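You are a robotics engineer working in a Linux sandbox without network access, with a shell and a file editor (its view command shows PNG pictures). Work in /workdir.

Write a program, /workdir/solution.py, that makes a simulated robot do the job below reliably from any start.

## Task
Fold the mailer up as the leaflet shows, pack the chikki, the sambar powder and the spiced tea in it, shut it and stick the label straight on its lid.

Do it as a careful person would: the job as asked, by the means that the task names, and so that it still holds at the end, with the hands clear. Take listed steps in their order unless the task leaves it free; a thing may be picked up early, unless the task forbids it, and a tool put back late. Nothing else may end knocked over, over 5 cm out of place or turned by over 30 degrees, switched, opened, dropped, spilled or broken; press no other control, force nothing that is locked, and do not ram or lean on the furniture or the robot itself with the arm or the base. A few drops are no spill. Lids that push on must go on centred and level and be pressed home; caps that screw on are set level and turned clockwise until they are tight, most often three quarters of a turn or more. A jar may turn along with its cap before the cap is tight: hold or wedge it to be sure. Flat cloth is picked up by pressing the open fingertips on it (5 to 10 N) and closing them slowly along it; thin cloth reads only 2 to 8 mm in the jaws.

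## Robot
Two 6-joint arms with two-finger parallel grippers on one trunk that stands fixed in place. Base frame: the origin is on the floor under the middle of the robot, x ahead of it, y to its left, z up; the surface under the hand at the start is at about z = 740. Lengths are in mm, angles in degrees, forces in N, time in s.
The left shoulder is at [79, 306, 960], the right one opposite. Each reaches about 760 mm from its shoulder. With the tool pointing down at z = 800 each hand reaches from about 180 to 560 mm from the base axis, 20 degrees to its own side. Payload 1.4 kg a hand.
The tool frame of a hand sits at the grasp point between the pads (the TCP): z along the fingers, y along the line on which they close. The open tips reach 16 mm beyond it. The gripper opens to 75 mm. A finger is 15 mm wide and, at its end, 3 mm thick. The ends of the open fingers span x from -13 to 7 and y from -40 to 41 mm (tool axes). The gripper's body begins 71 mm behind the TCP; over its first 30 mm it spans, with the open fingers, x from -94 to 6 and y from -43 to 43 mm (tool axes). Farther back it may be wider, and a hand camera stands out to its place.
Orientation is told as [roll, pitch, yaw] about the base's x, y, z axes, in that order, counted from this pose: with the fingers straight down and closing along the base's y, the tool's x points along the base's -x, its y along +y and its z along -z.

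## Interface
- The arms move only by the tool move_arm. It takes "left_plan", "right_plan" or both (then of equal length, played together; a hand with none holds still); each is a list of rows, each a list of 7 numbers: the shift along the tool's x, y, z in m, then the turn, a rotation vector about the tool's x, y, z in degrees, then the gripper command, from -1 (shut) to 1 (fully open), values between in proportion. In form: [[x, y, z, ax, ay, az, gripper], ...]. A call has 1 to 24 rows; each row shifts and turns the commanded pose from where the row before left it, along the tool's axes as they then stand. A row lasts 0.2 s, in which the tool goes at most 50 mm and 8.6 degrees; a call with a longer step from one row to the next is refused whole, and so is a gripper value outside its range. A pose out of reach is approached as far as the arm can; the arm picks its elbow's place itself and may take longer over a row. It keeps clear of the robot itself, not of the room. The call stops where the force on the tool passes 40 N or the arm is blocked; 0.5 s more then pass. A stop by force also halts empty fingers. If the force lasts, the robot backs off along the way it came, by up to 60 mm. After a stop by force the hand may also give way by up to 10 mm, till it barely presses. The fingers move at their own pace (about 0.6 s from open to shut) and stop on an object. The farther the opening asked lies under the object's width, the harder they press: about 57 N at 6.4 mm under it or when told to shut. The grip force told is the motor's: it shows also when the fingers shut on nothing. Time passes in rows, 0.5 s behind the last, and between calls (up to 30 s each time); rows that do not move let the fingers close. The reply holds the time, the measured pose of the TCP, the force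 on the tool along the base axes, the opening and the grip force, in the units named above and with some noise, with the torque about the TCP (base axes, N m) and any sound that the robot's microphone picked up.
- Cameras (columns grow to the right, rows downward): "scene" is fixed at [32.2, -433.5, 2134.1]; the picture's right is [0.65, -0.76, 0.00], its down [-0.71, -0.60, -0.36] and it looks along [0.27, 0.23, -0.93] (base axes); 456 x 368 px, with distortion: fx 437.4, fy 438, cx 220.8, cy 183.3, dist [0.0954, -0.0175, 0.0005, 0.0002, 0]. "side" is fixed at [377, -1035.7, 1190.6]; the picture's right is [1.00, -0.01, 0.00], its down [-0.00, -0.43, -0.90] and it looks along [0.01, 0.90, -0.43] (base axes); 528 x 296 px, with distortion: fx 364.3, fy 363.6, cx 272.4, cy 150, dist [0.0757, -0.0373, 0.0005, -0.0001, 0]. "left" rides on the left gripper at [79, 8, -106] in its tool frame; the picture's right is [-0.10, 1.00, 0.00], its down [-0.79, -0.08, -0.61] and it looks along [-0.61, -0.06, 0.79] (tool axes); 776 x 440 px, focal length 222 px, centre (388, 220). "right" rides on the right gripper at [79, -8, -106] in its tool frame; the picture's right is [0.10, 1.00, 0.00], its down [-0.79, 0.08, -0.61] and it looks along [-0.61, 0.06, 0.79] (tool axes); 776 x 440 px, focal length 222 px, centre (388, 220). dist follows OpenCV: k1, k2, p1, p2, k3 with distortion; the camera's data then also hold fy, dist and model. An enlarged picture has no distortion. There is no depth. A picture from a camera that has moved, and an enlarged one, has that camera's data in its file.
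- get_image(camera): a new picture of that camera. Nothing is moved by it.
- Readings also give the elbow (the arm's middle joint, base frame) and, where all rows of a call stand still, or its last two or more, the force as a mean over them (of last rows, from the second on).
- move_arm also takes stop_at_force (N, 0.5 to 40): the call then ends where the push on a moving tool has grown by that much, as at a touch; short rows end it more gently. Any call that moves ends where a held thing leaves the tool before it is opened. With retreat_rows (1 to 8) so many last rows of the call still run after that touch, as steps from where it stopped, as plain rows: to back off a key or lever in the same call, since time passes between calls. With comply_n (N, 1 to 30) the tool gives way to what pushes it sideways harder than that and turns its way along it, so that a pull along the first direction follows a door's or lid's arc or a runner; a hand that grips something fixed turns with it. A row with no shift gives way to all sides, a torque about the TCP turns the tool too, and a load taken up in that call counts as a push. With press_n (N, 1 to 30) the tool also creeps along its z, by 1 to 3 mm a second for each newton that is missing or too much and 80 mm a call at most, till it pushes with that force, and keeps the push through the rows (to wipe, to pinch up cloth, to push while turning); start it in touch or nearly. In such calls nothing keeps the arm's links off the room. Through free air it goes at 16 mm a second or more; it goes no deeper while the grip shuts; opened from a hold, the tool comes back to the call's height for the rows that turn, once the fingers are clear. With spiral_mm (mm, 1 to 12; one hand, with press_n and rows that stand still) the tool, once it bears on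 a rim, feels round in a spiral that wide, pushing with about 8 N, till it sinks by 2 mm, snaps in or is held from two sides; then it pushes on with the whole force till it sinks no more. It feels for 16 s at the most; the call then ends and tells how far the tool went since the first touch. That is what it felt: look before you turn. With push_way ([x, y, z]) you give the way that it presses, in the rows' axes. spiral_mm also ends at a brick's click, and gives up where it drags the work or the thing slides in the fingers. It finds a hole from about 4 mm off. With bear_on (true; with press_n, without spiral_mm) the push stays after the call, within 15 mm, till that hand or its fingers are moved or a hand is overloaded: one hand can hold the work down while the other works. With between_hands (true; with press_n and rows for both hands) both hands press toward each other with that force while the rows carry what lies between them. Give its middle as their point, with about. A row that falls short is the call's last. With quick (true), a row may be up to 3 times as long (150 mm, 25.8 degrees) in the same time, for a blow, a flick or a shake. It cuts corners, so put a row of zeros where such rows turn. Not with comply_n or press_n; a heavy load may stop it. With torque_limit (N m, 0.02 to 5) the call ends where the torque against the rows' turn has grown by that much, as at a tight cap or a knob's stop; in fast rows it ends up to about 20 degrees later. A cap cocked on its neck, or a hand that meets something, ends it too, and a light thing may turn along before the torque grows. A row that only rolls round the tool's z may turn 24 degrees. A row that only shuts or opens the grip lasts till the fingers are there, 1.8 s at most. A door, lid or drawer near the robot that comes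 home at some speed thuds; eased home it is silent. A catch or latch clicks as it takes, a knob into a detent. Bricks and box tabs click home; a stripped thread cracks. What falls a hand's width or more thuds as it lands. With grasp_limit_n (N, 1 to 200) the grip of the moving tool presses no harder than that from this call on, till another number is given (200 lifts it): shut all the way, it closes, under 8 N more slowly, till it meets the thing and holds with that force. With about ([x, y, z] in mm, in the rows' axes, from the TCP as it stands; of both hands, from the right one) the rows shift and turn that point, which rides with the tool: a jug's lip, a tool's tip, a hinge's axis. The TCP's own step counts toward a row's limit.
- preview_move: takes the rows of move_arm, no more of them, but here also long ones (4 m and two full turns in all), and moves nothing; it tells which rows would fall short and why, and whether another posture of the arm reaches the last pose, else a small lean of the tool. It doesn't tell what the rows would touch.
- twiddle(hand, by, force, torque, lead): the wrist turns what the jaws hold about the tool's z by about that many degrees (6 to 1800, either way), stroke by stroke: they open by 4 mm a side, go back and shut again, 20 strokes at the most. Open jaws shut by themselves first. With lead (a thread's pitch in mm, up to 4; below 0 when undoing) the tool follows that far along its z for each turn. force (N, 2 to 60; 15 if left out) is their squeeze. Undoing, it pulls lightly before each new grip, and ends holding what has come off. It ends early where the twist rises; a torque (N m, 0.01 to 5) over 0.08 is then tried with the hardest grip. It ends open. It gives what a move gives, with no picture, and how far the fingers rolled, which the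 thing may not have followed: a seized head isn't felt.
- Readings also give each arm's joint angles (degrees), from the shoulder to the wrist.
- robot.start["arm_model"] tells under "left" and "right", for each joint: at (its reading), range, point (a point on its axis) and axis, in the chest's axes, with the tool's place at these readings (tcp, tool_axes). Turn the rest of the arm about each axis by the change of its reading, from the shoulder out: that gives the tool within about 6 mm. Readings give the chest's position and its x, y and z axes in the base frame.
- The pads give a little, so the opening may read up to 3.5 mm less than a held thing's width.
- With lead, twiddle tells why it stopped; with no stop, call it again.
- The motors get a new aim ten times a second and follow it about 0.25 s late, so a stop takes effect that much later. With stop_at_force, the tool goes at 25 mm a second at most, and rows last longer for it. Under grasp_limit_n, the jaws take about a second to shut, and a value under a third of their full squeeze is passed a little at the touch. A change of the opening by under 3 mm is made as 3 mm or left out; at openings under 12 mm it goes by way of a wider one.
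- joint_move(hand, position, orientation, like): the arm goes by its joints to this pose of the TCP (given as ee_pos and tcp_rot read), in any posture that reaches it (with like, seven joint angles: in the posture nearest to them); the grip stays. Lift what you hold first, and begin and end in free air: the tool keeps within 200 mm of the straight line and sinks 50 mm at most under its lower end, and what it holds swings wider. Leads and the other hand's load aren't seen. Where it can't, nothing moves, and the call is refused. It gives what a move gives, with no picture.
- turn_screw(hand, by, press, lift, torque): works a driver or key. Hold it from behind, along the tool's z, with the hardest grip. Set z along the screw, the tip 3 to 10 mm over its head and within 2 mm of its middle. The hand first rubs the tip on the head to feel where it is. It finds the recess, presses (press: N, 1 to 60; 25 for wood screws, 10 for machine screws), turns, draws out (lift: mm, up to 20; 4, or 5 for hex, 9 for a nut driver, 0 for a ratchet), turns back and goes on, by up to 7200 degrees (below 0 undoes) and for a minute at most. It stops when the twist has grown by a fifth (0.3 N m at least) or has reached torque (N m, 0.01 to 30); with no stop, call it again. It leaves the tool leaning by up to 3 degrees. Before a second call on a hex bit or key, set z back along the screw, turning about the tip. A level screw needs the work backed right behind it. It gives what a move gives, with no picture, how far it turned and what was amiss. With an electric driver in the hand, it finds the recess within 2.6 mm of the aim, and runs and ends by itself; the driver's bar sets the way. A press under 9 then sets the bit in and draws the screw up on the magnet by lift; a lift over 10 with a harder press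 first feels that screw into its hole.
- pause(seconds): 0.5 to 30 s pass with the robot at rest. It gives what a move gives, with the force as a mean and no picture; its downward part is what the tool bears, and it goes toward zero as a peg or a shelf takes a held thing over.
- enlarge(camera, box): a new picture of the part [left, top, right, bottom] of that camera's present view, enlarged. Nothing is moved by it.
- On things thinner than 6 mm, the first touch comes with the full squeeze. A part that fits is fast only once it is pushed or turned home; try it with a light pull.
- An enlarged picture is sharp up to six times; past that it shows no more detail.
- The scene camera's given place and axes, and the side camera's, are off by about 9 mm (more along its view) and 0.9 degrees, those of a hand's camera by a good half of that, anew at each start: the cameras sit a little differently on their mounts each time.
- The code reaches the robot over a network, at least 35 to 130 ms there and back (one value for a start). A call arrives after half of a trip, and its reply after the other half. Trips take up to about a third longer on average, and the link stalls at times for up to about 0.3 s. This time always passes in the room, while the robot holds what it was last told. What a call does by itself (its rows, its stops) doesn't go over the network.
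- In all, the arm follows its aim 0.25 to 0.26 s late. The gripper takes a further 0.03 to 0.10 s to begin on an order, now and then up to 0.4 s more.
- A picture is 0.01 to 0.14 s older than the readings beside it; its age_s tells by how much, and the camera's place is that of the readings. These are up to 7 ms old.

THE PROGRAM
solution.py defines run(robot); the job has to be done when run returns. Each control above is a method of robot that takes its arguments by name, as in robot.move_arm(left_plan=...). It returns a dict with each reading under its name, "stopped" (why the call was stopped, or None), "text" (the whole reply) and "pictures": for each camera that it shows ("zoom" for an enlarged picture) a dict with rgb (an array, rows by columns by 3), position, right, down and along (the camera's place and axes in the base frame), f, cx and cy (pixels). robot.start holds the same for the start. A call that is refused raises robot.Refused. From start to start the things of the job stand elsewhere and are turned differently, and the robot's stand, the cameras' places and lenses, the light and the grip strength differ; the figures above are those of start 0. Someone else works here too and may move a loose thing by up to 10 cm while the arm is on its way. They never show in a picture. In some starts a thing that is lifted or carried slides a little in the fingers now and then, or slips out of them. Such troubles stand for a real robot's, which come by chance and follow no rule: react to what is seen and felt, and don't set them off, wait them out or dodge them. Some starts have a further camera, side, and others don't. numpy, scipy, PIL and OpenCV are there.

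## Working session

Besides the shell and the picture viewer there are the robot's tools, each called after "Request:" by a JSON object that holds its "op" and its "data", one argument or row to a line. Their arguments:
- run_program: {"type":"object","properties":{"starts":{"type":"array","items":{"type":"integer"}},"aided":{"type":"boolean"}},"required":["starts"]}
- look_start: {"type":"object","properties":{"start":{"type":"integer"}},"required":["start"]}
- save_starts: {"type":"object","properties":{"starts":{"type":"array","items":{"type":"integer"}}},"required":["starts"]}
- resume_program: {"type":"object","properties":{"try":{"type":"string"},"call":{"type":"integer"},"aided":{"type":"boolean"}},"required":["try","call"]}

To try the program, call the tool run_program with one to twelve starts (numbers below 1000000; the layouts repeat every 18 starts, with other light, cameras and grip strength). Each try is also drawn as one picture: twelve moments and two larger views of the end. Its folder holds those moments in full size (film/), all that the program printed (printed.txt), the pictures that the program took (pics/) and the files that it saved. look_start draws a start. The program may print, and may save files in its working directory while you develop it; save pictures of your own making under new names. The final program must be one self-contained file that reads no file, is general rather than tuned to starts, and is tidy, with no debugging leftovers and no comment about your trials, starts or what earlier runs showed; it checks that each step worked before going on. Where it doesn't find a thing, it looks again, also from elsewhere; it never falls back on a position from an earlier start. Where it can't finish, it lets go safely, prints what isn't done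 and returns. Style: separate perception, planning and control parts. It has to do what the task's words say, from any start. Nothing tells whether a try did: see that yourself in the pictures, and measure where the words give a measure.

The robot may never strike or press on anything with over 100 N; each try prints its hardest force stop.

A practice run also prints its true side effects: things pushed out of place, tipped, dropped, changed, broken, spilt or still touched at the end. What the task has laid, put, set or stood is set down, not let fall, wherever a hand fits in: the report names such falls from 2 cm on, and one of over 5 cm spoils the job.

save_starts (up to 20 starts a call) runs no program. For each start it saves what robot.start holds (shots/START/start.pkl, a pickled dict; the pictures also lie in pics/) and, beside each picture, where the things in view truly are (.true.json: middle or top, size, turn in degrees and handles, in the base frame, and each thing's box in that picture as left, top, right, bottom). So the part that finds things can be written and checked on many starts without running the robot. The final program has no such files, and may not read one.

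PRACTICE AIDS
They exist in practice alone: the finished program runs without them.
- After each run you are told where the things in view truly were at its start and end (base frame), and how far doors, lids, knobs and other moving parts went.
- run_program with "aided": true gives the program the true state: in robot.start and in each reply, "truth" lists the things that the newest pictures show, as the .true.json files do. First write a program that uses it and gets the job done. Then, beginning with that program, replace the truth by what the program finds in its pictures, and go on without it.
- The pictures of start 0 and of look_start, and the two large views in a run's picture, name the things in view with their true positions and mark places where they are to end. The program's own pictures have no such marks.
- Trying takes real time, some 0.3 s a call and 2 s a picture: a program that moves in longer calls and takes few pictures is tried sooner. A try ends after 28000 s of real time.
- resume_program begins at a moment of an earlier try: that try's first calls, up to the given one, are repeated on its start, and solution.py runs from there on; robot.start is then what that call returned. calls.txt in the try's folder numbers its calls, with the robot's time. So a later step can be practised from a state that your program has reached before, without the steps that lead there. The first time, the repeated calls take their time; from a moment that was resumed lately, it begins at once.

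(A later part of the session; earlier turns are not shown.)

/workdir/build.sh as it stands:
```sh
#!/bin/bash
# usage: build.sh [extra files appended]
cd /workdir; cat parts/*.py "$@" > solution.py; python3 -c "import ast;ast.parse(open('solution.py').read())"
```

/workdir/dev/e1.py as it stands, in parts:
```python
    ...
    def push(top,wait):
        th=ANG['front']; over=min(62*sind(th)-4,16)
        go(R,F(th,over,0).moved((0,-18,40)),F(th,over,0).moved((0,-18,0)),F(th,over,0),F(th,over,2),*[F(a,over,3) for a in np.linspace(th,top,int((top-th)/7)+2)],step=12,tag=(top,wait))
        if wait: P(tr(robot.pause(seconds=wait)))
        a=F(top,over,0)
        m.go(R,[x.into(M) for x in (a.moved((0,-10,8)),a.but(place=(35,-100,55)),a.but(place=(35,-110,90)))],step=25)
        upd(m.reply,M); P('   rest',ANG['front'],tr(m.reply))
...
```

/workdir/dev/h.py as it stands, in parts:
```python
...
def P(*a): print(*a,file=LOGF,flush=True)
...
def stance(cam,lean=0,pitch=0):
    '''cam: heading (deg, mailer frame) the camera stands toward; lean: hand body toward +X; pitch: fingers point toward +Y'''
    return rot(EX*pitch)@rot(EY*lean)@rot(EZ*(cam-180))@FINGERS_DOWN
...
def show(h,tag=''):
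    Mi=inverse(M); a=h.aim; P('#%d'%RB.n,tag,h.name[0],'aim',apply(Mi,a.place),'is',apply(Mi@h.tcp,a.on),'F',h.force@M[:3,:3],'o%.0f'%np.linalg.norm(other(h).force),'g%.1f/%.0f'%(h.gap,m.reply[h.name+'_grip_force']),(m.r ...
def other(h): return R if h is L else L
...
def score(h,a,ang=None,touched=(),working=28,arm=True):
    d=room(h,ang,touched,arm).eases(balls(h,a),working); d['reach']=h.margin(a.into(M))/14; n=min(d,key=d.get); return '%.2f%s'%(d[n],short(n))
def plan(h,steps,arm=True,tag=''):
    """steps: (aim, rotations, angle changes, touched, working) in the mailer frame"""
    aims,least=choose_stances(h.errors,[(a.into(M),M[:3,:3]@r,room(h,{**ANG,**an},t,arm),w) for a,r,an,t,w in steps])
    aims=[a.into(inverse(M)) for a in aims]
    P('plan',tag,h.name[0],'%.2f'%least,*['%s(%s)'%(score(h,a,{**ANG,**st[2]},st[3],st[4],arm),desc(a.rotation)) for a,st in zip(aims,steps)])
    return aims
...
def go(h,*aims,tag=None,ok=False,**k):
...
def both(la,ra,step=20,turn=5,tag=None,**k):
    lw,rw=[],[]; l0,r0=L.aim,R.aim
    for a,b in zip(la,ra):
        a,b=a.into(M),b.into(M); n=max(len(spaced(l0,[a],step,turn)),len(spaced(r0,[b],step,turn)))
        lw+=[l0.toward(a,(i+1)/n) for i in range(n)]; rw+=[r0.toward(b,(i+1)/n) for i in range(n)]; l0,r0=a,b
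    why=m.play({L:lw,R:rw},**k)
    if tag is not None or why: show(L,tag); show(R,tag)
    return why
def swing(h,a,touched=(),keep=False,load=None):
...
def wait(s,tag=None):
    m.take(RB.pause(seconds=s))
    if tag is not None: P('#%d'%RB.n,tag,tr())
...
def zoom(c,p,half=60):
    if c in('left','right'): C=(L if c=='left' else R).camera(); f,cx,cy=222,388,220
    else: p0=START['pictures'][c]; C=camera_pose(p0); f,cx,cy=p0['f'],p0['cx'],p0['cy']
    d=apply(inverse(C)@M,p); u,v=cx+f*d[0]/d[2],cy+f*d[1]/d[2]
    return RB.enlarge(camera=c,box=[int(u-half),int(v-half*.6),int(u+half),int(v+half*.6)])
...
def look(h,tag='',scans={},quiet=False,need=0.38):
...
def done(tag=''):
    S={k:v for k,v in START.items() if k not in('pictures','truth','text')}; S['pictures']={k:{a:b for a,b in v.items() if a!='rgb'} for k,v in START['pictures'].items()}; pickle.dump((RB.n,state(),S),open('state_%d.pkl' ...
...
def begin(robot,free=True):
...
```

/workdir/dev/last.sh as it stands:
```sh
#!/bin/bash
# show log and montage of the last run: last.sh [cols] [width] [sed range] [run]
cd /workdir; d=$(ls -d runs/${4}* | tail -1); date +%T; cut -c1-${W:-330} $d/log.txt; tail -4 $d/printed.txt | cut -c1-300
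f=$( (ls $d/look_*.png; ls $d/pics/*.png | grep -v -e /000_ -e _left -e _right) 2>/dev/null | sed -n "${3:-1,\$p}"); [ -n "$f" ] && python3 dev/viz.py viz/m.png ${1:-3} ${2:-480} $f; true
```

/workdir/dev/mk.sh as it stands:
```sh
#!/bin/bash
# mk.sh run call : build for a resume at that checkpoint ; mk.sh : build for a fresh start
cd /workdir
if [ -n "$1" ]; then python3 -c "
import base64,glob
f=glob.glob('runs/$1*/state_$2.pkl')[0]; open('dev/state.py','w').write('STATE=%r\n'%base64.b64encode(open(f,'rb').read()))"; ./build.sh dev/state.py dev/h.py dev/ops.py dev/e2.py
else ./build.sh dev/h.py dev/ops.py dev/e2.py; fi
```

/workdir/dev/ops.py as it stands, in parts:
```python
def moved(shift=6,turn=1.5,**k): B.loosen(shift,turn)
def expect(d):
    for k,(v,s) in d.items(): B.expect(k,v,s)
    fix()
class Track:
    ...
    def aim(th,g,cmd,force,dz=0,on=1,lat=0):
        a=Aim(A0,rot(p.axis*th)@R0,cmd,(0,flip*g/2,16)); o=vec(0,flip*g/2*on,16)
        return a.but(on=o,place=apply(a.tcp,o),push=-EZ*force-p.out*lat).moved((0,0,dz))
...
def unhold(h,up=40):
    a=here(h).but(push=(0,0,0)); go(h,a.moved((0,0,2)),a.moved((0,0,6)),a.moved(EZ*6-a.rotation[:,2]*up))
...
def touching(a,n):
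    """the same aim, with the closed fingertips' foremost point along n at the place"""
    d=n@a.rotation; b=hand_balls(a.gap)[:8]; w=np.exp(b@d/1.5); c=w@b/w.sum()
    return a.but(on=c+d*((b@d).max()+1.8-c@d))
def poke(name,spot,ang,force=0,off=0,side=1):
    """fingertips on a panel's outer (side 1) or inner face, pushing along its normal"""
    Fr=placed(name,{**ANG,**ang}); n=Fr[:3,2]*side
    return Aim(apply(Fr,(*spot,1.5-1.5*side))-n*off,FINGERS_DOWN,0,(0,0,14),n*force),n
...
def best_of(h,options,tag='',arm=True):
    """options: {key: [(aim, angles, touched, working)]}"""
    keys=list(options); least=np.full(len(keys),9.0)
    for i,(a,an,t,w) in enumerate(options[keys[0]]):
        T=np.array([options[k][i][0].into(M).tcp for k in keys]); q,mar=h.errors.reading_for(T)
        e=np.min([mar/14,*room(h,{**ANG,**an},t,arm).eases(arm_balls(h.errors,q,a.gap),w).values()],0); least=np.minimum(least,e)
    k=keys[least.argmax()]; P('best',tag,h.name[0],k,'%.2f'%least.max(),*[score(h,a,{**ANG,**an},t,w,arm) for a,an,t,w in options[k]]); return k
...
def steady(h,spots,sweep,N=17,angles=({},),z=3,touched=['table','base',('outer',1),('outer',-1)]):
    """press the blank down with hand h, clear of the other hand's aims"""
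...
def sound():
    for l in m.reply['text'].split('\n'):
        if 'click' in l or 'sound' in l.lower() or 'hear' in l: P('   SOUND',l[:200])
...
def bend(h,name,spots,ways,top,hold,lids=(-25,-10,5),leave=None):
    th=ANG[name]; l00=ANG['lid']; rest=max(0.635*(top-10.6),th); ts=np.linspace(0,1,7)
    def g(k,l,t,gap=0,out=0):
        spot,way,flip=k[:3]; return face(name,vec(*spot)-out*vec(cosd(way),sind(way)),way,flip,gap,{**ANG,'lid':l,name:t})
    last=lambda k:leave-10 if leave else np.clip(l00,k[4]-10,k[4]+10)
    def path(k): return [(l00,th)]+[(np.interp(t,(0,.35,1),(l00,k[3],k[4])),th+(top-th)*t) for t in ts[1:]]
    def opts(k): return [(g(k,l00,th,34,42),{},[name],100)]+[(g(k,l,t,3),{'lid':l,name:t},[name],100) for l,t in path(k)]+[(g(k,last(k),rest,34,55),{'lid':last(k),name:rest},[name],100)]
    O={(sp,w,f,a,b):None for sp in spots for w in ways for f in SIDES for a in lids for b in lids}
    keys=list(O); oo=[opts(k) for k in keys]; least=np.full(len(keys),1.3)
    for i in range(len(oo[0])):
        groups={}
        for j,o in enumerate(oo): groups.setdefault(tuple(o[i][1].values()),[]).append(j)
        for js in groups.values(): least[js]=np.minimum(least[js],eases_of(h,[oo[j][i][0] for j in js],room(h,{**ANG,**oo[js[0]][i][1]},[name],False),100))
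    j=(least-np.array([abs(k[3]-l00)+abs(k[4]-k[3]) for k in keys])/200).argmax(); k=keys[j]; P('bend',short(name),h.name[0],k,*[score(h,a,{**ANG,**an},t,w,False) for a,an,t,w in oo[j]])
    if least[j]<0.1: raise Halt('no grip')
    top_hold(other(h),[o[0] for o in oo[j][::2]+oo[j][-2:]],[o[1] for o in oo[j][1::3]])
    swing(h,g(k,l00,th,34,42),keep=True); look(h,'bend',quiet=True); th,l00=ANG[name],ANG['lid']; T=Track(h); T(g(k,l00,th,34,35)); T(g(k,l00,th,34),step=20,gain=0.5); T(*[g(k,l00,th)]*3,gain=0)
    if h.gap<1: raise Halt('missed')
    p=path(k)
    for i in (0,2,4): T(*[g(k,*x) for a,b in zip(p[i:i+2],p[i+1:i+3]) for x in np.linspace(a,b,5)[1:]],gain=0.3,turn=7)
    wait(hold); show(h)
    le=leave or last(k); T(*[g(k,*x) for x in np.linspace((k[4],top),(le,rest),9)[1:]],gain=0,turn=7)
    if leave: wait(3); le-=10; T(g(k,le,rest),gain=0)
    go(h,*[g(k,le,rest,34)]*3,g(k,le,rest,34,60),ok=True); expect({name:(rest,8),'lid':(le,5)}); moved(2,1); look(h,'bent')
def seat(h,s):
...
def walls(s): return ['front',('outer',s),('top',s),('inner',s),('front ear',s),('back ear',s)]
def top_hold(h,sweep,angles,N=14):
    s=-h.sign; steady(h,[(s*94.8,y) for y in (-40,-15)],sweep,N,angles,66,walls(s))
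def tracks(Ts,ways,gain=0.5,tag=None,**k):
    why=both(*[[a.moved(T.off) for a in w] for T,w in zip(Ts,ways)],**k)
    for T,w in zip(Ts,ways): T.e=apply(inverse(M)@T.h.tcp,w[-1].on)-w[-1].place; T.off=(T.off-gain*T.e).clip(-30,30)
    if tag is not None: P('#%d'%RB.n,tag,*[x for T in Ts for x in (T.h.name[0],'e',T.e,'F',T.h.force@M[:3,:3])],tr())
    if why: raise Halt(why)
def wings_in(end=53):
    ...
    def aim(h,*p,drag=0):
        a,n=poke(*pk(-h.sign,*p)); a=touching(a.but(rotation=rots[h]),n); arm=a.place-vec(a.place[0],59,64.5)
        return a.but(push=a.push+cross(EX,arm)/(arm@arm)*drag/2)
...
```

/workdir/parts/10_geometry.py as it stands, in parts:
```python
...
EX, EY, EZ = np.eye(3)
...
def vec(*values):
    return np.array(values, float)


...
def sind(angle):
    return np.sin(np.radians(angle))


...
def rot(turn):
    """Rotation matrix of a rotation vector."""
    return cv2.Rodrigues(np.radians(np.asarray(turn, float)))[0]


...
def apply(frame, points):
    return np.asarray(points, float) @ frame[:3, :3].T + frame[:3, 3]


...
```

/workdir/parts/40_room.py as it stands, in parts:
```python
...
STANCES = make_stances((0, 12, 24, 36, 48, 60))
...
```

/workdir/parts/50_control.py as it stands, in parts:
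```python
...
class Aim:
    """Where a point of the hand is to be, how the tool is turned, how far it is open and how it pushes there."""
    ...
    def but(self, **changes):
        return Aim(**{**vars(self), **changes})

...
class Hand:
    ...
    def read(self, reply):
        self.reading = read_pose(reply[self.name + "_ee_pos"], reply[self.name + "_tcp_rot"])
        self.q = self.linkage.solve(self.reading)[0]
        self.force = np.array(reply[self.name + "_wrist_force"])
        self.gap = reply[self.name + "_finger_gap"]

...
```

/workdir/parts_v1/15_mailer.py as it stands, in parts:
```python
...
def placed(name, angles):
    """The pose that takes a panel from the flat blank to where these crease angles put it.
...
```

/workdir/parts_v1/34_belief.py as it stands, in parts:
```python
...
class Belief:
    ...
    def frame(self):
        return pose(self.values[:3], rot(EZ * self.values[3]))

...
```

Request:
{"op": "resume_program", "data": {
  "try": "064_start10",
  "call": 375,
  "aided": true
}}

```text
start 10: the program ran to its end; ended at 660 s after 17 calls; force stops 0; side effects: none; picture: runs/066_start10/film.png
truly, at the start (base frame, mm): mailer middle [391.0, -20.0, 741.0], turned -73.0 degrees; chikki middle [373.0, -516.0, 749.0], turned -139.0 degrees; mailer inside top [395.0, -19.0, 743.0], turned -73.0 degrees; sambar powder middle [370.0, 331.0, 751.0], turned 179.0 degrees; spiced tea middle [294.0, -304.0, 751.0], turned -154.0 degrees; label middle [545.0, -311.0, 815.0], turned -74.0 degrees; mailer right front ear middle [341.0, -162.0, 741.0], turned to -0.0 degrees (shut 90.0, open 0.0); mailer right wall top middle [439.0, -178.0, 741.0], turned to 0.0 degrees (shut 90.0, open 0.0); mailer right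 inner wall middle [449.0, -210.0, 741.0], turned to 0.0 degrees (shut 90.0, open 0.0); mailer right outer wall middle [429.0, -144.0, 741.0], turned to -0.0 degrees (shut 90.0, open 0.0); mailer left inner wall middle [333.0, 170.0, 741.0], turned to 0.0 degrees (shut 90.0, open 0.0); mailer front wall middle [304.0, -46.0, 741.0], turned to 0.0 degrees (shut 90.0, open 0.0); mailer left wall top middle [343.0, 138.0, 741.0], turned to 0.0 degrees (shut 90.0, open 0.0); mailer right back ear middle [511.0, -110.0, 741.0], turned to 0.0 degrees (shut 90.0, open 0.0); label feeder middle [581.0, -300.0, 777.0], turned -74.0 degrees; mailer left outer wall middle [353.0, 104.0, 741.0], turned to -0.0 degrees (shut 90.0, open 0.0)
truly, at the end (base frame, mm): mailer middle [347.0, 23.0, 741.0], turned -90.0 degrees; chikki middle [350.0, -35.0, 752.0], turned -179.0 degrees; mailer inside top [351.0, 23.0, 743.0], turned -90.0 degrees; sambar powder middle [356.0, 81.0, 754.0], turned -177.0 degrees; spiced tea middle [350.0, 19.0, 754.0], turned 180.0 degrees; label middle [545.0, -311.0, 815.0], turned -74.0 degrees; mailer right wall top middle [346.0, -73.0, 805.0], turned to 84.8 degrees (shut 90.0, open 0.0); mailer left lid wing middle [412.0, 119.0, 866.0], turned to 65.7 degrees (shut 90.0, open 0.0); mailer right front ear middle [313.0, -72.0, 772.0], turned to 89.5 degrees (shut 90.0, open 0.0); mailer right outer wall middle [346.0, -76.0, 773.0], turned to 89.6 degrees (shut 90.0, open 0.0); mailer right inner wall middle [346.0, -69.0, 774.0], turned to 94.5 degrees (shut 90.0, open 0.0); mailer right lid wing middle [430.0, -88.0, 857.0], turned to -0.1 degrees (shut 90.0, open 0.0); mailer left wall top middle [347.0, 118.0, 805.0], turned to 80.7 degrees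 (shut 90.0, open 0.0); mailer front wall middle [287.0, 23.0, 773.0], turned to 89.4 degrees (shut 90.0, open 0.0); mailer left inner wall middle [347.0, 114.0, 775.0], turned to 98.6 degrees (shut 90.0, open 0.0); mailer left outer wall middle [347.0, 121.0, 773.0], turned to 89.6 degrees (shut 90.0, open 0.0)
truly, parts that move: mailer right front ear turns from 90 (shut) to 0 (open) degrees: -0 at the start, -0 to 90 on the way, 89.5 at the end; mailer right wall top turns from 90 (shut) to 0 (open) degrees: 0 at the start, 0 to 84.8 on the way, 84.8 at the end; mailer right inner wall turns from 90 (shut) to 0 (open) degrees: 0 at the start, 0 to 100.6 on the way, 94.5 at the end; mailer right outer wall turns from 90 (shut) to 0 (open) degrees: -0 at the start, -0 to 90.4 on the way, 89.6 at the end; mailer left inner wall turns from 90 (shut) to 0 (open) degrees: 0 at the start, 0 to 98.6 on the way, 98.6 at the end; mailer front wall turns from 90 (shut) to 0 (open) degrees: 0 at the start, 0 to 89.4 on the way, 89.4 at the end; mailer left wall top turns from 90 (shut) to 0 (open) degrees: 0 at the start, 0 to 80.7 on the way, 80.7 at the end; mailer right back ear turns from 90 (shut) to 0 (open) degrees: 0 at the start, 0 to 90 on the way, 90 at the end
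```

```bash
cd /workdir && W=240 dev/last.sh 3 480
```

```text
13:09:10
bend w- l ((-122, 197), -20, -1, -25, -25) 1.85reach 1.89reach 2.97reach 2.92reach 2.63fe- 1.75front 1.44front 1.35front 2.82front
steady r 1.43 (94.8, -40) t24>-25 c-106
#379 steady r err [ 1.8 -0.9 -1.8] rot [-0.2 -1.1 -0.5] off [-2.1  0.2  2.9] F [ 1.9 -1.2 14.1] g0.0 T[347, 22, 741] y-91.0 t0 w-=17 back=90
#381 look bend l q0.48/130/0 d [ 0.3  0.8 -1.4] E[347.5  21.4 738.  -90.8] back=92 lid=-27 flap=-20 w-=16 T[347, 22, 741] y-91.0 t0 w-=17 back=90
#388  l aim [-71.7  58.1 144.1] is [-67.9  59.9 149.3] F [-1.5 -0.4  2. ] o14 g2.1/59  T[347, 23, 741] y-90.0 t0 w-=117 lid=-22 flap=-20
#391 look bent l q0.52/187/0 d [-0.1 -0.8  0.6] E[348.4  21.  737.9 -90.6] back=91 lid=-27 flap=-20 w-=68 T[347, 23, 741] y-90.0 t0 w-=66 lid=-24 back=90
== #391  E[348.4  21.  737.9 -90.6] back=91 lid=-27 flap=-20 w-=68
bend w+ r ((120, 180), -150, 1, -25, -25) 0.59reach 1.65reach 2.45reach 2.69w+ 2.69w+ 1.99front 1.26front 1.52front -0.21robot
HALT no grip
```

```bash
cd /workdir && cat >> dev/ops.py <<'E'
def flap_force(F,r): return 6.3*np.clip(min(F-ANG['flap'],0.35*F+25),0,None)/r
def fold_flap(h,top=118,r=44):
    s=-h.sign; spot=(s*35,236.6+r)
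    def pokes():
        l0,f0=ANG['lid'],ANG['flap']
        return [('flap',spot,{'lid':l,'flap':f},0.8*flap_force(f,r),off) for l,f,off in ((l0,f0,22),(l0,f0,0),(5,f0+3,0),(28,f0+8,0),(29,20,0),(29,50,0),(29,80,0),(27,100,0),(24,top,0))]+[('flap',spot,{'lid':l,'flap':f},0,off) for l,f,off in ((18,85,0),(14,55,5),(14,55,30))]
    ps=pokes(); made=[poke(*p) for p in ps]; aims=plan(h,[(a.moved(-n*4),STANCES,p[2],[p[0]],12) for (a,n),p in zip(made,ps)],arm=False,tag='flap')
    top_hold(other(h),aims[::2],[p[2] for p in ps[3::3]])
    way=lambda:[touching(a.but(rotation=b.rotation),n) for (a,n),b in zip([poke(*p) for p in pokes()],aims)]
    swing(h,way()[0],keep=True); look(h,'flap',quiet=True); w=way(); T=Track(h); T(w[0])
    for a,p in list(zip(w,ps))[1:9]: T(a,gain=0.5,step=12,tag=list(p[2].values()))
    T(w[8],tag='again'); zoom('side',(0,0,110),70); wait(3); show(h)
    go(h,w[8].moved(T.off),w[9].moved(T.off/2),*w[10:],step=20); expect({'lid':(12,6),'flap':(0.65*(top-39),8)}); moved(2,1); look(h,'flap folded')
E
cat > dev/e2.py <<'E'
def main(robot):
    begin(robot)
    BLOCKS[:]=[b for b in BLOCKS if np.linalg.norm(b.frame[:2,3]-M[:2,3])>100]; unhold(R)
    bend(R,('wing',1),[(122,197),(120,180)],range(-170,-89,10),118,3,(-25,-15,-5,5)); done()
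    fold_flap(R); done()
    wings_in(); done()
E
dev/mk.sh 066 391
```

```text
(no output)
```

Request:
{"op": "resume_program", "data": {
  "try": "066_start10",
  "call": 391,
  "aided": true
}}

```text
start 10: the program ran to its end; ended at 723 s after 35 calls; force stops 0; side effects: parcel left roll is still touched; picture: runs/067_start10/film.png
truly, at the start (base frame, mm): mailer middle [391.0, -20.0, 741.0], turned -73.0 degrees; chikki middle [373.0, -516.0, 749.0], turned -139.0 degrees; mailer inside top [395.0, -19.0, 743.0], turned -73.0 degrees; sambar powder middle [370.0, 331.0, 751.0], turned 179.0 degrees; spiced tea middle [294.0, -304.0, 751.0], turned -154.0 degrees; label middle [545.0, -311.0, 815.0], turned -74.0 degrees; mailer right front ear middle [341.0, -162.0, 741.0], turned to -0.0 degrees (shut 90.0, open 0.0); mailer right wall top middle [439.0, -178.0, 741.0], turned to 0.0 degrees (shut 90.0, open 0.0); mailer right inner wall middle [449.0, -210.0, 741.0], turned to 0.0 degrees (shut 90.0, open 0.0); mailer right outer wall middle [429.0, -144.0, 741.0], turned to -0.0 degrees (shut 90.0, open 0.0); mailer left inner wall middle [333.0, 170.0, 741.0], turned to 0.0 degrees (shut 90.0, open 0.0); mailer front wall middle [304.0, -46.0, 741.0], turned to 0.0 degrees (shut 90.0, open 0.0); mailer left wall top middle [343.0, 138.0, 741.0], turned to 0.0 degrees (shut 90.0, open 0.0); mailer right back ear middle [511.0, -110.0, 741.0], turned to 0.0 degrees (shut 90.0, open 0.0); label feeder middle [581.0, -300.0, 777.0], turned -74.0 degrees; mailer left outer wall middle [353.0, 104.0, 741.0], turned to -0.0 degrees (shut 90.0, open 0.0)
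truly, at the end (base frame, mm): mailer middle [290.0, 10.0, 741.0], turned -121.0 degrees; chikki middle [261.0, -40.0, 752.0], turned 150.0 degrees; mailer inside top [293.0, 8.0, 743.0], turned -121.0 degrees; sambar powder middle [328.0, 56.0, 754.0], turned 152.0 degrees; spiced tea middle [290.0, 6.0, 754.0], turned 149.0 degrees; label middle [545.0, -311.0, 815.0], turned -74.0 degrees; mailer tuck flap middle [327.0, -12.0, 946.0], turned to 2.7 degrees (shut 90.0, open 0.0); mailer left wall top middle [339.0, 92.0, 804.0], turned to 93.1 degrees (shut 90.0, open 0.0); mailer left front ear middle [311.0, 109.0, 772.0], turned to 89.5 degrees (shut 90.0, open 0.0); mailer left outer wall middle [341.0, 95.0, 773.0], turned to 89.6 degrees (shut 90.0, open 0.0); mailer left inner wall middle [337.0, 89.0, 773.0], turned to 86.2 degrees (shut 90.0, open 0.0); mailer left lid wing middle [369.0, 78.0, 861.0], turned to 60.4 degrees (shut 90.0, open 0.0); mailer front wall middle [239.0, 41.0, 773.0], turned to 89.5 degrees (shut 90.0, open 0.0); mailer lid middle [335.0, -17.0, 862.0], turned to 4.1 degrees (shut 90.0, open 0.0); mailer back wall middle [340.0, -20.0, 773.0], turned to 91.1 degrees (shut 90.0, open 0.0); mailer right lid wing middle [266.0, -88.0, 860.0], turned to 65.9 degrees (shut 90.0, open 0.0)
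truly, parts that move: mailer right front ear turns from 90 (shut) to 0 (open) degrees: -0 at the start, -0 to 90 on the way, 89.5 at the end; mailer right wall top turns from 90 (shut) to 0 (open) degrees: 0 at the start, 0 to 84.9 on the way, 84.9 at the end; mailer right inner wall turns from 90 (shut) to 0 (open) degrees: 0 at the start, 0 to 99.7 on the way, 94.5 at the end; mailer right outer wall turns from 90 (shut) to 0 (open) degrees: -0 at the start, -0 to 90.4 on the way, 89.6 at the end; mailer left inner wall turns from 90 (shut) to 0 (open) degrees: 0 at the start, 0 to 98.6 on the way, 86.2 at the end; mailer front wall turns from 90 (shut) to 0 (open) degrees: 0 at the start, 0 to 89.5 on the way, 89.5 at the end; mailer left wall top turns from 90 (shut) to 0 (open) degrees: 0 at the start, 0 to 93.1 on the way, 93.1 at the end; mailer right back ear turns from 90 (shut) to 0 (open) degrees: 0 at the start, 0 to 0 on the way, 0 at the end
```

```bash
cd /workdir && W=260 dev/last.sh 3 480
```

```text
13:15:01
bend w+ r ((120, 180), -160, 1, -25, -25) 0.78reach 1.04reach 2.00reach 2.79w+ 2.70reach 1.85fe+ 1.46front 1.40front 2.67front
steady l 1.41 (-94.8, -40) t24>-155 c-47
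#394 look steady l q0.65/206/0 d [-1.3 -0.6 -0.4] E[348.6  20.5 737.8 -90.7] back=91 lid=-27 flap=-20 w-=67 T[347, 23, 741] y-90.0 t0 w-=66
#396 steady l err [-2.9 -3.8 -3.5] rot [-0.9  1.1 -0.1] off [-0.2  2.   1. ] F [-1.2 -0.9 15.1] g0.0 T[347, 23, 741] y-90.0 t0 w-=66
#406  r aim [ 71.1  57.4 128.8] is [ 71.   57.8 130. ] F [ 3.3 -0.8 -0.6] o14 g2.1/59  T[347, 23, 741] y-90.0 t0 w-=66 w+=118 lid=-23 flap=-20
#409 look bent r q0.66/214/0 d [-0.2 -0.   1.5] E[349.4  20.3 737.6 -90.6] back=90 lid=-25 flap=-20 w+=68 w-=64 T[347, 23, 741] y-90.0 t0 w-=66 w+=66
== #409  E[349.4  20.3 737.6 -90.6] back=90 lid=-25 flap=-20 w+=68 w-=64
plan flap r -0.07 0.59flap(t60>15 c-165) -0.07flap(t60>15 c-137) 0.19flap(t48>30 c-172) 0.79flap(t48>30 c-150) 1.24flap(t36>22 c-130) 1.43flap(t24>8 c-118) 1.29front(t12>-30 c-105) 0.98flap(t12>-90 c-105) 0.89flap(t24>-90 c-90) 1.50front(t24>-90 c-90) 1.34fron
#414 [-24.815974941397474, -19.93087538315235] r err [-0.   1.6  3.5] rot [ 0.3 -0.1 -0.1] off [1.2 0.2 1.4] F [-0.3  6.6 -0.3] g0.0 T[347, 23, 741] y-90.0 t0 w-=66 w+=66 back=90 lid=-23 flap=-19
#415 None MARGIN 3 r aim [ 36.2  59.7 223. ] is [ 38.2  61.1 219.5] F [-1.8  8.9  0.1] o13 g0.0/46  T[347, 23, 742] y-90.0 t0 w-=66 w+=66 back=91 flap=-14
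#415 [5, -16.93087538315235] r err [ 3.2  1.6 -2.1] rot [ 0.  -0.6 -0. ] off [-0.3 -0.6  2.5] F [-1.8  8.9  0.1] g0.0 T[347, 23, 742] y-90.0 t0 w-=66 w+=66 back=91 flap=-14
#416 [28, -11.930875383152351] r err [2.4 0.6 0.1] rot [-0.2 -0.4 -0.5] off [-1.6 -0.9  2.4] F [-0.2  5.   1.8] g0.0 T[328, 15, 742] y-101.0 t0 w-=62 w+=66 back=91 lid=17 flap=-11
#417 [29, 20] r err [  5.5  -9.7 -10.5] rot [-1.8 -3.   0.5] off [-4.3  4.   7.7] F [-0.3  3.9  0.4] g0.0 T[292, 10, 742] y-120.0 t0 w-=62 w+=66 back=91 lid=16 flap=-13
#418 [29, 50] r err [ 5.1  2.7 -4.7] rot [-0.5 -3.1 -0.4] off [-6.8  2.6 10. ] F [ 1.6 -1.8  1.2] g0.0 T[290, 10, 741] y-121.0 t0 w-=62 w+=66 lid=17 flap=-15
#419 [29, 80] r err [ 2.7 17.4 -2.7] rot [ 2.  -2.9 -1.4] off [-8.1 -6.  11.4] F [ 2.9 -2.5  0.4] g0.0 T[290, 10, 741] y-121.0 t0 w-=62 w+=66 back=91 lid=16 flap=-15
#420 [27, 100] r err [-2.  13.3 10.9] rot [ 3.3 -1.1 -1.4] off [ -7.1 -12.7   5.9] F [ 5.  -2.6  2.3] g0.0 T[290, 10, 742] y-121.0 t0 w-=61 w+=66 back=91 lid=18 flap=-5
#421 [24, 118] r err [-15.1  13.5  22.4] rot [ 5.6  3.1 -1.8] off [  0.4 -19.4  -5.3] F [-2.3 -0.1  7.3] g0.0 T[290, 10, 741] y-121.0 t0 w-=61 w+=66 back=91 lid=18 flap=10
#422 again r err [-18.2  13.2  19.2] rot [ 7.2  5.6 -2. ] off [ 15.  -30.  -20.6] F [-2.4 -0.1  8.1] g0.0 T[290, 10, 741] y-121.0 t0 w-=61 w+=66 back=91 lid=18 flap=15
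#424  r aim [ 35.4 -35.1 130.3] is [ 16.7  -2.5 154.5] F [-0.6 -0.5  8.5] o12 g0.0/45  T[290, 10, 741] y-121.0 t0 w-=61 w+=66 back=91 lid=18 flap=15
#426 look flap folded r q0.06/243/0 d [0. 0. 0.] E[349.9  19.7 737.6 -90.8] back=90 lid=12 flap=51 w+=70 w-=64 T[290, 10, 741] y-121.0 t0 w-=60 w+=66 back=91 lid=4 flap=3
HALT lost
```

```bash
cd /workdir && python3 - <<'E'
s=open('dev/ops.py').read()
s=s.replace("th=ANG[name]; l00=ANG['lid']; rest=max(0.635*(top-10.6),th)","th=ANG[name]; l00=ANG['lid']; rest=max(0.65*(top-39) if name=='flap' else 0.62*(top-10.6),th)")
s=s.replace("last=lambda k:leave-10 if leave","last=lambda k:leave-14 if leave").replace("if leave: wait(3); le-=10","if leave: wait(3); le-=14")
s=s.replace("g(k,last(k),rest,34,55)","g(k,last(k),rest,34,38)").replace("g(k,le,rest,34,60),ok=True","g(k,le,rest,34,40),ok=True")
open('dev/ops.py','w').write(s)
E
cat > dev/e2.py <<'E'
def main(robot):
    begin(robot)
    BLOCKS[:]=[b for b in BLOCKS if np.linalg.norm(b.frame[:2,3]-M[:2,3])>100]; unhold(R)
    bend(R,('wing',1),[(122,197),(120,180)],range(-170,-89,10),118,3,(-25,-15,-5,5),leave=19); done()
    bend(R,'flap',[(x,272) for x in (0,30,55)],range(-140,-89,10),118,3,(-40,-36,-28,-20,-5),leave=18); done()
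    wings_in(); done()
E
dev/mk.sh 066 391
```

```text
(no output)
```

Request:
{"op": "resume_program", "data": {
  "try": "066_start10",
  "call": 391,
  "aided": true
}}

```text
start 10: the program ran to its end; ended at 766 s after 50 calls; force stops 0; side effects: none; picture: runs/068_start10/film.png
truly, at the start (base frame, mm): mailer middle [391.0, -20.0, 741.0], turned -73.0 degrees; chikki middle [373.0, -516.0, 749.0], turned -139.0 degrees; mailer inside top [395.0, -19.0, 743.0], turned -73.0 degrees; sambar powder middle [370.0, 331.0, 751.0], turned 179.0 degrees; spiced tea middle [294.0, -304.0, 751.0], turned -154.0 degrees; label middle [545.0, -311.0, 815.0], turned -74.0 degrees; mailer right front ear middle [341.0, -162.0, 741.0], turned to -0.0 degrees (shut 90.0, open 0.0); mailer right wall top middle [439.0, -178.0, 741.0], turned to 0.0 degrees (shut 90.0, open 0.0); mailer right inner wall middle [449.0, -210.0, 741.0], turned to 0.0 degrees (shut 90.0, open 0.0); mailer right outer wall middle [429.0, -144.0, 741.0], turned to -0.0 degrees (shut 90.0, open 0.0); mailer left inner wall middle [333.0, 170.0, 741.0], turned to 0.0 degrees (shut 90.0, open 0.0); mailer front wall middle [304.0, -46.0, 741.0], turned to 0.0 degrees (shut 90.0, open 0.0); mailer left wall top middle [343.0, 138.0, 741.0], turned to 0.0 degrees (shut 90.0, open 0.0); mailer right back ear middle [511.0, -110.0, 741.0], turned to 0.0 degrees (shut 90.0, open 0.0); label feeder middle [581.0, -300.0, 777.0], turned -74.0 degrees; mailer left outer wall middle [353.0, 104.0, 741.0], turned to -0.0 degrees (shut 90.0, open 0.0)
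truly, at the end (base frame, mm): mailer middle [346.0, 22.0, 741.0], turned -91.0 degrees; chikki middle [349.0, -35.0, 752.0], turned -179.0 degrees; mailer inside top [350.0, 22.0, 743.0], turned -91.0 degrees; sambar powder middle [356.0, 81.0, 754.0], turned -178.0 degrees; spiced tea middle [350.0, 19.0, 754.0], turned 179.0 degrees; label middle [545.0, -311.0, 815.0], turned -74.0 degrees; mailer right wall top middle [345.0, -73.0, 805.0], turned to 84.8 degrees (shut 90.0, open 0.0); mailer left wall top middle [348.0, 117.0, 805.0], turned to 85.4 degrees (shut 90.0, open 0.0); mailer left lid wing middle [386.0, 118.0, 863.0], turned to 65.8 degrees (shut 90.0, open 0.0); mailer right lid wing middle [383.0, -75.0, 863.0], turned to 66.1 degrees (shut 90.0, open 0.0); mailer right front ear middle [312.0, -73.0, 772.0], turned to 89.5 degrees (shut 90.0, open 0.0); mailer right outer wall middle [345.0, -77.0, 773.0], turned to 89.6 degrees (shut 90.0, open 0.0); mailer right inner wall middle [345.0, -69.0, 774.0], turned to 94.5 degrees (shut 90.0, open 0.0); mailer left outer wall middle [348.0, 120.0, 773.0], turned to 89.6 degrees (shut 90.0, open 0.0); mailer left inner wall middle [348.0, 113.0, 774.0], turned to 93.9 degrees (shut 90.0, open 0.0); mailer front wall middle [287.0, 23.0, 773.0], turned to 89.6 degrees (shut 90.0, open 0.0)
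truly, parts that move: mailer right front ear turns from 90 (shut) to 0 (open) degrees: -0 at the start, -0 to 90 on the way, 89.5 at the end; mailer right wall top turns from 90 (shut) to 0 (open) degrees: 0 at the start, 0 to 84.8 on the way, 84.8 at the end; mailer right inner wall turns from 90 (shut) to 0 (open) degrees: 0 at the start, 0 to 94.5 on the way, 94.5 at the end; mailer right outer wall turns from 90 (shut) to 0 (open) degrees: -0 at the start, -0 to 90.4 on the way, 89.6 at the end; mailer left inner wall turns from 90 (shut) to 0 (open) degrees: 0 at the start, 0 to 98.6 on the way, 93.9 at the end; mailer front wall turns from 90 (shut) to 0 (open) degrees: 0 at the start, 0 to 89.6 on the way, 89.6 at the end; mailer left wall top turns from 90 (shut) to 0 (open) degrees: 0 at the start, 0 to 85.4 on the way, 85.4 at the end; mailer right back ear turns from 90 (shut) to 0 (open) degrees: 0 at the start, 0 to 0 on the way, 0 at the end
```

```bash
cd /workdir && W=260 dev/last.sh 3 480
```

```text
13:21:23
bend w+ r ((120, 180), -150, 1, -25, -25) 0.59reach 1.65reach 2.45reach 2.69w+ 2.69w+ 1.99front 1.26front 1.52front 0.77robot
steady l 1.41 (-94.8, -40) t24>-155 c-47
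#394 look steady l q0.70/186/0 d [-0.8 -0.4 -0.4] E[348.5  20.8 737.9 -90.7] back=91 lid=-27 flap=-21 w-=68 T[347, 23, 741] y-90.0 t0 w-=66
#396 steady l err [-3.2 -4.2 -3.6] rot [-1.   1.1 -0. ] off [-0.   1.7  1.6] F [ 0.  -0.9 14.4] g0.0 T[347, 23, 741] y-90.0 t0 w-=66
#406  r aim [ 72.   61.6 130.8] is [ 71.5  59.4 128.3] F [ 3.1 -1.1 -1. ] o14 g2.1/59  T[347, 22, 742] y-90.0 t0 w+=117 lid=-26 flap=-20
#411 look bent r q0.72/197/0 d [-1.2  0.5  0.3] E[348.7  19.8 737.9 -90.5] back=90 lid=5 flap=-21 w+=67 w-=67 T[348, 23, 741] y-90.0 t0 w-=64 w+=66
== #411  E[348.7  19.8 737.9 -90.5] back=90 lid=5 flap=-21 w+=67 w-=67
bend flap r ((0, 272), -140, 1, -36, -40) 1.47reach 1.60flap 1.60flap 1.32reach 1.60flap 1.60flap 1.59w+ 0.81reach 1.78reach
#421  r aim [ -0.6 104.3 158.2] is [  1.1 104.7 162.8] F [ 3.5 -0.9  3.2] o13 g2.1/59  T[349, 23, 742] y-89.0 t0 w-=64 w+=66 back=86 lid=-36 flap=117
#426 look bent r q0.68/191/0 d [-2.5  0.7  0.3] E[347.9  18.5 738.  -91.2] back=90 flap=52 w+=67 w-=64 T[346, 22, 741] y-91.0 t0 w-=64 w+=66 flap=56
== #426  E[347.9  18.5 738.  -91.2] back=90 flap=52 w+=67 w-=64
wings in l 1.33 t60>180 c-90
wings in r 1.33 t60>0 c-90
#429 look wing l q0.67/291/0 d [-1.2  1.5 -0.3] E[347.2  18.1 738.1 -91.1] back=90 flap=53 w+=67 w-=65 T[346, 22, 741] y-91.0 t0 w-=64 w+=66 flap=56
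#432 look wing r q0.69/345/0 d [1.8 0.8 0.1] E[347.2  18.8 738.2 -91.1] back=91 flap=54 w+=67 w-=65 T[346, 22, 741] y-91.0 t0 w-=64 w+=66
#434 pressed l e [ 3.4 -1.6  2.5] F [-1.5  1.4  0.2] r e [-2.6  1.1  4. ] F [ 2.   3.1 -1.2] T[346, 22, 741] y-91.0 t0 w-=97 w+=97 lid=-2 flap=56
#435 15 l e [ 2.9 -1.3 -0.4] F [-2.4  1.5 -0.2] r e [-1.9 -2.9  1.7] F [ 1.5  3.9 -0.4] T[346, 22, 741] y-91.0 t0 w-=90 w+=88
#436 35 l e [ 0.8 -2.3 -1.6] F [-0.7  0.9  2. ] r e [-1.5 -1.3 -1. ] F [ 0.1  1.6 -1.1] T[346, 22, 741] y-91.0 t0 w-=66 w+=70
#437 53 l e [-0.   0.1 -0.7] F [-0.6  1.   0.8] r e [ 1.5 -0.5 -1.5] F [ 0.8  0.7 -0.5] T[346, 22, 741] y-91.0 t0 w-=66 w+=66
#441 look wings in r q0.46/286/0 d [-1.9 -0.6 -0.9] E[348.3  16.5 738.2 -91.5] back=91 lid=38 flap=54 w+=88 w-=88 T[346, 22, 741] y-91.0 t0 w-=66 w+=66
== #441  E[348.3  16.5 738.2 -91.5] back=91 lid=38 flap=54 w+=88 w-=88
```

```bash
cd /workdir && cat >> dev/ops.py <<'E'
def wing_clip(s,l,w,F,off=0,up=0,gap=68,tilt=60):
    Rt=rot(EY*s*tilt)@stance(-90); k=np.sign(Rt[2,1]); ang={'back':90,'lid':l,'flap':F,('wing',s):w}; Fl=placed('flap',ang)
    crease,tip=apply(Fl,[(0,236.6,-0.5),(0,293,-0.5)]); y=crease[1]-np.interp(l,(0,20,30,45),(30,20,6,1))
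    z=max(np.interp(y+d,(tip[1],crease[1]),(tip[2],crease[2])) for d in (-7,7))-gap*sind(tilt)+up
    Wg=placed(('wing',s),ang); n=Wg[:3,2]; p0=apply(Wg,(s*87,177,0)); x=p0[0]-((y-p0[1])*n[1]+(z-p0[2])*n[2]+7*abs(n[1]))/n[0]
    return Aim((x+s*off,y,z),Rt,gap,(0,-k*gap/2,16),n*4.0*max(w-ANG['wing',s],0)/34*(l<36))
def wings_in(end=52):
    A=lambda h,l,w=None,**k:wing_clip(-h.sign,l,w or ANG['wing',-h.sign],ANG['flap'],**k)
    for h in m.hands:
        if h.aim.push.any(): unhold(h)
    for h in m.hands:
        P(*[score(h,a,{**ANG,'lid':l,('wing',1):90,('wing',-1):90},['flap','lid',('wing',-h.sign)],30,False) for l in (0,20,35,end) for a in [A(h,l,93)]])
        swing(h,A(h,ANG['lid'],off=35,up=12),keep=True); look(h,'wing',quiet=True)
    l0=ANG['lid']; Ts=[Track(h) for h in m.hands]
    tracks(Ts,[[A(h,l0,off=8,up=7)] for h in m.hands],0.8)
    tracks(Ts,[[A(h,l0,w,up=5) for w in np.linspace(ANG['wing',-h.sign],97,5)] for h in m.hands],0.7,'pressed',step=6)
    for a,b in ((l0,12),(12,32),(32,end)):
        tracks(Ts,[[A(h,l,np.interp(l,(30,40),(97,90))) for l in np.linspace(a,b,5)[1:]] for h in m.hands],0.6,b,step=6)
    wait(3); zoom('side',(0,0,90),70)
    both(*[[A(h,end,90,up=8),A(h,end,90,up=25,off=15),A(h,end,90,up=45,off=60)] for h in m.hands])
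    expect({'lid':(end-10,8),('wing',1):(88,1),('wing',-1):(88,1)}); moved(4,1.5); look(R,'wings in')
def flap_clip(l,F,r,x=0,tau=15,cam=0,lift=0,wide=0):
    ang={'back':90,'lid':l,'flap':F}; Rt=rot(EX*tau)@stance(cam); k=np.sign(Rt[1,1]); across=k*Rt[:,1]
    p=apply(placed('flap',ang),(x,236.6+r,0)); Ld=placed('lid',ang); n=Ld[:3,2]; gap=((apply(Ld,(0,180,0))-p)@n)/(across@n)
    gap=np.clip(gap+wide,0,75); f=6.3*max(F-ANG['flap'],0)/r
    return Aim(p+EZ*lift-across*wide/2,Rt,gap,(0,-k*gap/2,16),placed('flap',ang)[:3,2]*f*0.9)
def tuck(h):
    s=-h.sign; F0=ANG['flap']; path=[(46,F0+6,30),(52,85,36),(55,100,40),(58,116,40),(62,114,39),(68,109,36)]
    O={(cam,tau,x):[(flap_clip(l,F,r,x,tau,cam).but(push=(0,0,0)),{'lid':l,'flap':F},['flap','lid','front'],25) for l,F,r in path] for cam in (0,180) for tau in (10,15,20) for x in (-s*15,)}
    cam,tau,x=best_of(h,O,'tuck',False); A=lambda l,F,r,**k:flap_clip(l,F,r,x,tau,cam,**k)
    steady(other(h),[(-s*95.5,y) for y in (0,)],[o[0] for o in O[cam,tau,x][::2]],16,[{'lid':l} for l in (ANG['lid'],68,90)],66,walls(-s))
    l0=min(ANG['lid'],46); first=lambda lift:A(min(ANG['lid'],46),ANG['flap'],26,lift=lift,wide=10).but(push=(0,0,0))
    swing(h,first(30),keep=True); look(h,'tuck'); T=Track(h); T(first(12)); last=(min(ANG['lid'],46),ANG['flap'],26)
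    for p in path:
        T(*[A(*q) for q in np.linspace(last,p,4)[1:]],step=5,gain=0.6,tag=p); last=p
        if p[0]==58: T(A(*p),gain=0.6,tag='again'); zoom('side',(0,-30,90),50)
    a=A(*last); k=np.sign(a.rotation[1,1]); top=apply(a.tcp,(0,k*a.gap/2,16)); d=(top-vec(0,59,64.2))@placed('lid',{'back':90,'lid':last[0]})[:3,1]; P('along',d); zoom('side',(0,-30,90),50)
    def press(l,along,N): return Aim(apply(placed('lid',{'back':90,'lid':l}),(x,121.7+along,0)),a.rotation,75,(0,k*37.5,16),(0,0,-N))
    T.off[:2]*=0.3; T(press(last[0],d,2),gain=0,tag='free'); T(press(80,85,3),gain=0.5,tag=80); T(press(90,90,4),press(90,90,9),gain=0,step=4,tag='home'); sound(); wait(4); show(h); zoom('side',(0,-30,70),50)
    go(h,press(90,90,0),press(90,90,0).moved((0,0,70))); unhold(other(h)); expect({'lid':(86,6),'flap':(90,3)}); look(h,'shut'); wait(10); zoom('side',(0,0,70),60); show(h)
E
cat > dev/e2.py <<'E'
def main(robot):
    begin(robot)
    BLOCKS[:]=[b for b in BLOCKS if np.linalg.norm(b.frame[:2,3]-M[:2,3])>100]
    wings_in(); done(); tuck(R); done()
E
dev/mk.sh 068 426
```

```text
(no output)
```

Request:
{"op": "resume_program", "data": {
  "try": "068_start10",
  "call": 426,
  "aided": true
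}}

```text
start 10: the program ran to its end; ended at 817 s after 42 calls; force stops 0; side effects: none; picture: runs/069_start10/film.png
truly, at the start (base frame, mm): mailer middle [391.0, -20.0, 741.0], turned -73.0 degrees; chikki middle [373.0, -516.0, 749.0], turned -139.0 degrees; mailer inside top [395.0, -19.0, 743.0], turned -73.0 degrees; sambar powder middle [370.0, 331.0, 751.0], turned 179.0 degrees; spiced tea middle [294.0, -304.0, 751.0], turned -154.0 degrees; label middle [545.0, -311.0, 815.0], turned -74.0 degrees; mailer right front ear middle [341.0, -162.0, 741.0], turned to -0.0 degrees (shut 90.0, open 0.0); mailer right wall top middle [439.0, -178.0, 741.0], turned to 0.0 degrees (shut 90.0, open 0.0); mailer right inner wall middle [449.0, -210.0, 741.0], turned to 0.0 degrees (shut 90.0, open 0.0); mailer right outer wall middle [429.0, -144.0, 741.0], turned to -0.0 degrees (shut 90.0, open 0.0); mailer left inner wall middle [333.0, 170.0, 741.0], turned to 0.0 degrees (shut 90.0, open 0.0); mailer front wall middle [304.0, -46.0, 741.0], turned to 0.0 degrees (shut 90.0, open 0.0); mailer left wall top middle [343.0, 138.0, 741.0], turned to 0.0 degrees (shut 90.0, open 0.0); mailer right back ear middle [511.0, -110.0, 741.0], turned to 0.0 degrees (shut 90.0, open 0.0); label feeder middle [581.0, -300.0, 777.0], turned -74.0 degrees; mailer left outer wall middle [353.0, 104.0, 741.0], turned to -0.0 degrees (shut 90.0, open 0.0)
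truly, at the end (base frame, mm): mailer middle [346.0, 22.0, 741.0], turned -91.0 degrees; chikki middle [349.0, -35.0, 752.0], turned -179.0 degrees; mailer inside top [350.0, 22.0, 743.0], turned -91.0 degrees; sambar powder middle [356.0, 81.0, 754.0], turned -178.0 degrees; spiced tea middle [350.0, 19.0, 754.0], turned 179.0 degrees; label middle [545.0, -311.0, 815.0], turned -74.0 degrees; mailer left lid wing middle [385.0, 118.0, 863.0], turned to 65.8 degrees (shut 90.0, open 0.0); mailer left wall top middle [348.0, 117.0, 805.0], turned to 85.5 degrees (shut 90.0, open 0.0); mailer left outer wall middle [348.0, 120.0, 773.0], turned to 89.6 degrees (shut 90.0, open 0.0); mailer left inner wall middle [348.0, 113.0, 774.0], turned to 93.8 degrees (shut 90.0, open 0.0); mailer left back ear middle [380.0, 117.0, 771.0], turned to 89.5 degrees (shut 90.0, open 0.0); mailer front wall middle [287.0, 23.0, 773.0], turned to 89.6 degrees (shut 90.0, open 0.0); mailer tuck flap middle [381.0, 21.0, 933.0], turned to 60.7 degrees (shut 90.0, open 0.0); mailer lid middle [405.0, 21.0, 862.0], turned to -0.9 degrees (shut 90.0, open 0.0); mailer right wall top middle [345.0, -73.0, 805.0], turned to 84.8 degrees (shut 90.0, open 0.0); mailer right lid wing middle [382.0, -75.0, 863.0], turned to 66.0 degrees (shut 90.0, open 0.0)
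truly, parts that move: mailer right front ear turns from 90 (shut) to 0 (open) degrees: -0 at the start, -0 to 90 on the way, 89.5 at the end; mailer right wall top turns from 90 (shut) to 0 (open) degrees: 0 at the start, 0 to 84.8 on the way, 84.8 at the end; mailer right inner wall turns from 90 (shut) to 0 (open) degrees: 0 at the start, 0 to 94.5 on the way, 94.5 at the end; mailer right outer wall turns from 90 (shut) to 0 (open) degrees: -0 at the start, -0 to 90.4 on the way, 89.6 at the end; mailer left inner wall turns from 90 (shut) to 0 (open) degrees: 0 at the start, 0 to 98.6 on the way, 93.8 at the end; mailer front wall turns from 90 (shut) to 0 (open) degrees: 0 at the start, 0 to 89.6 on the way, 89.6 at the end; mailer left wall top turns from 90 (shut) to 0 (open) degrees: 0 at the start, 0 to 85.5 on the way, 85.5 at the end; mailer right back ear turns from 90 (shut) to 0 (open) degrees: 0 at the start, 0 to 0 on the way, 0 at the end
```

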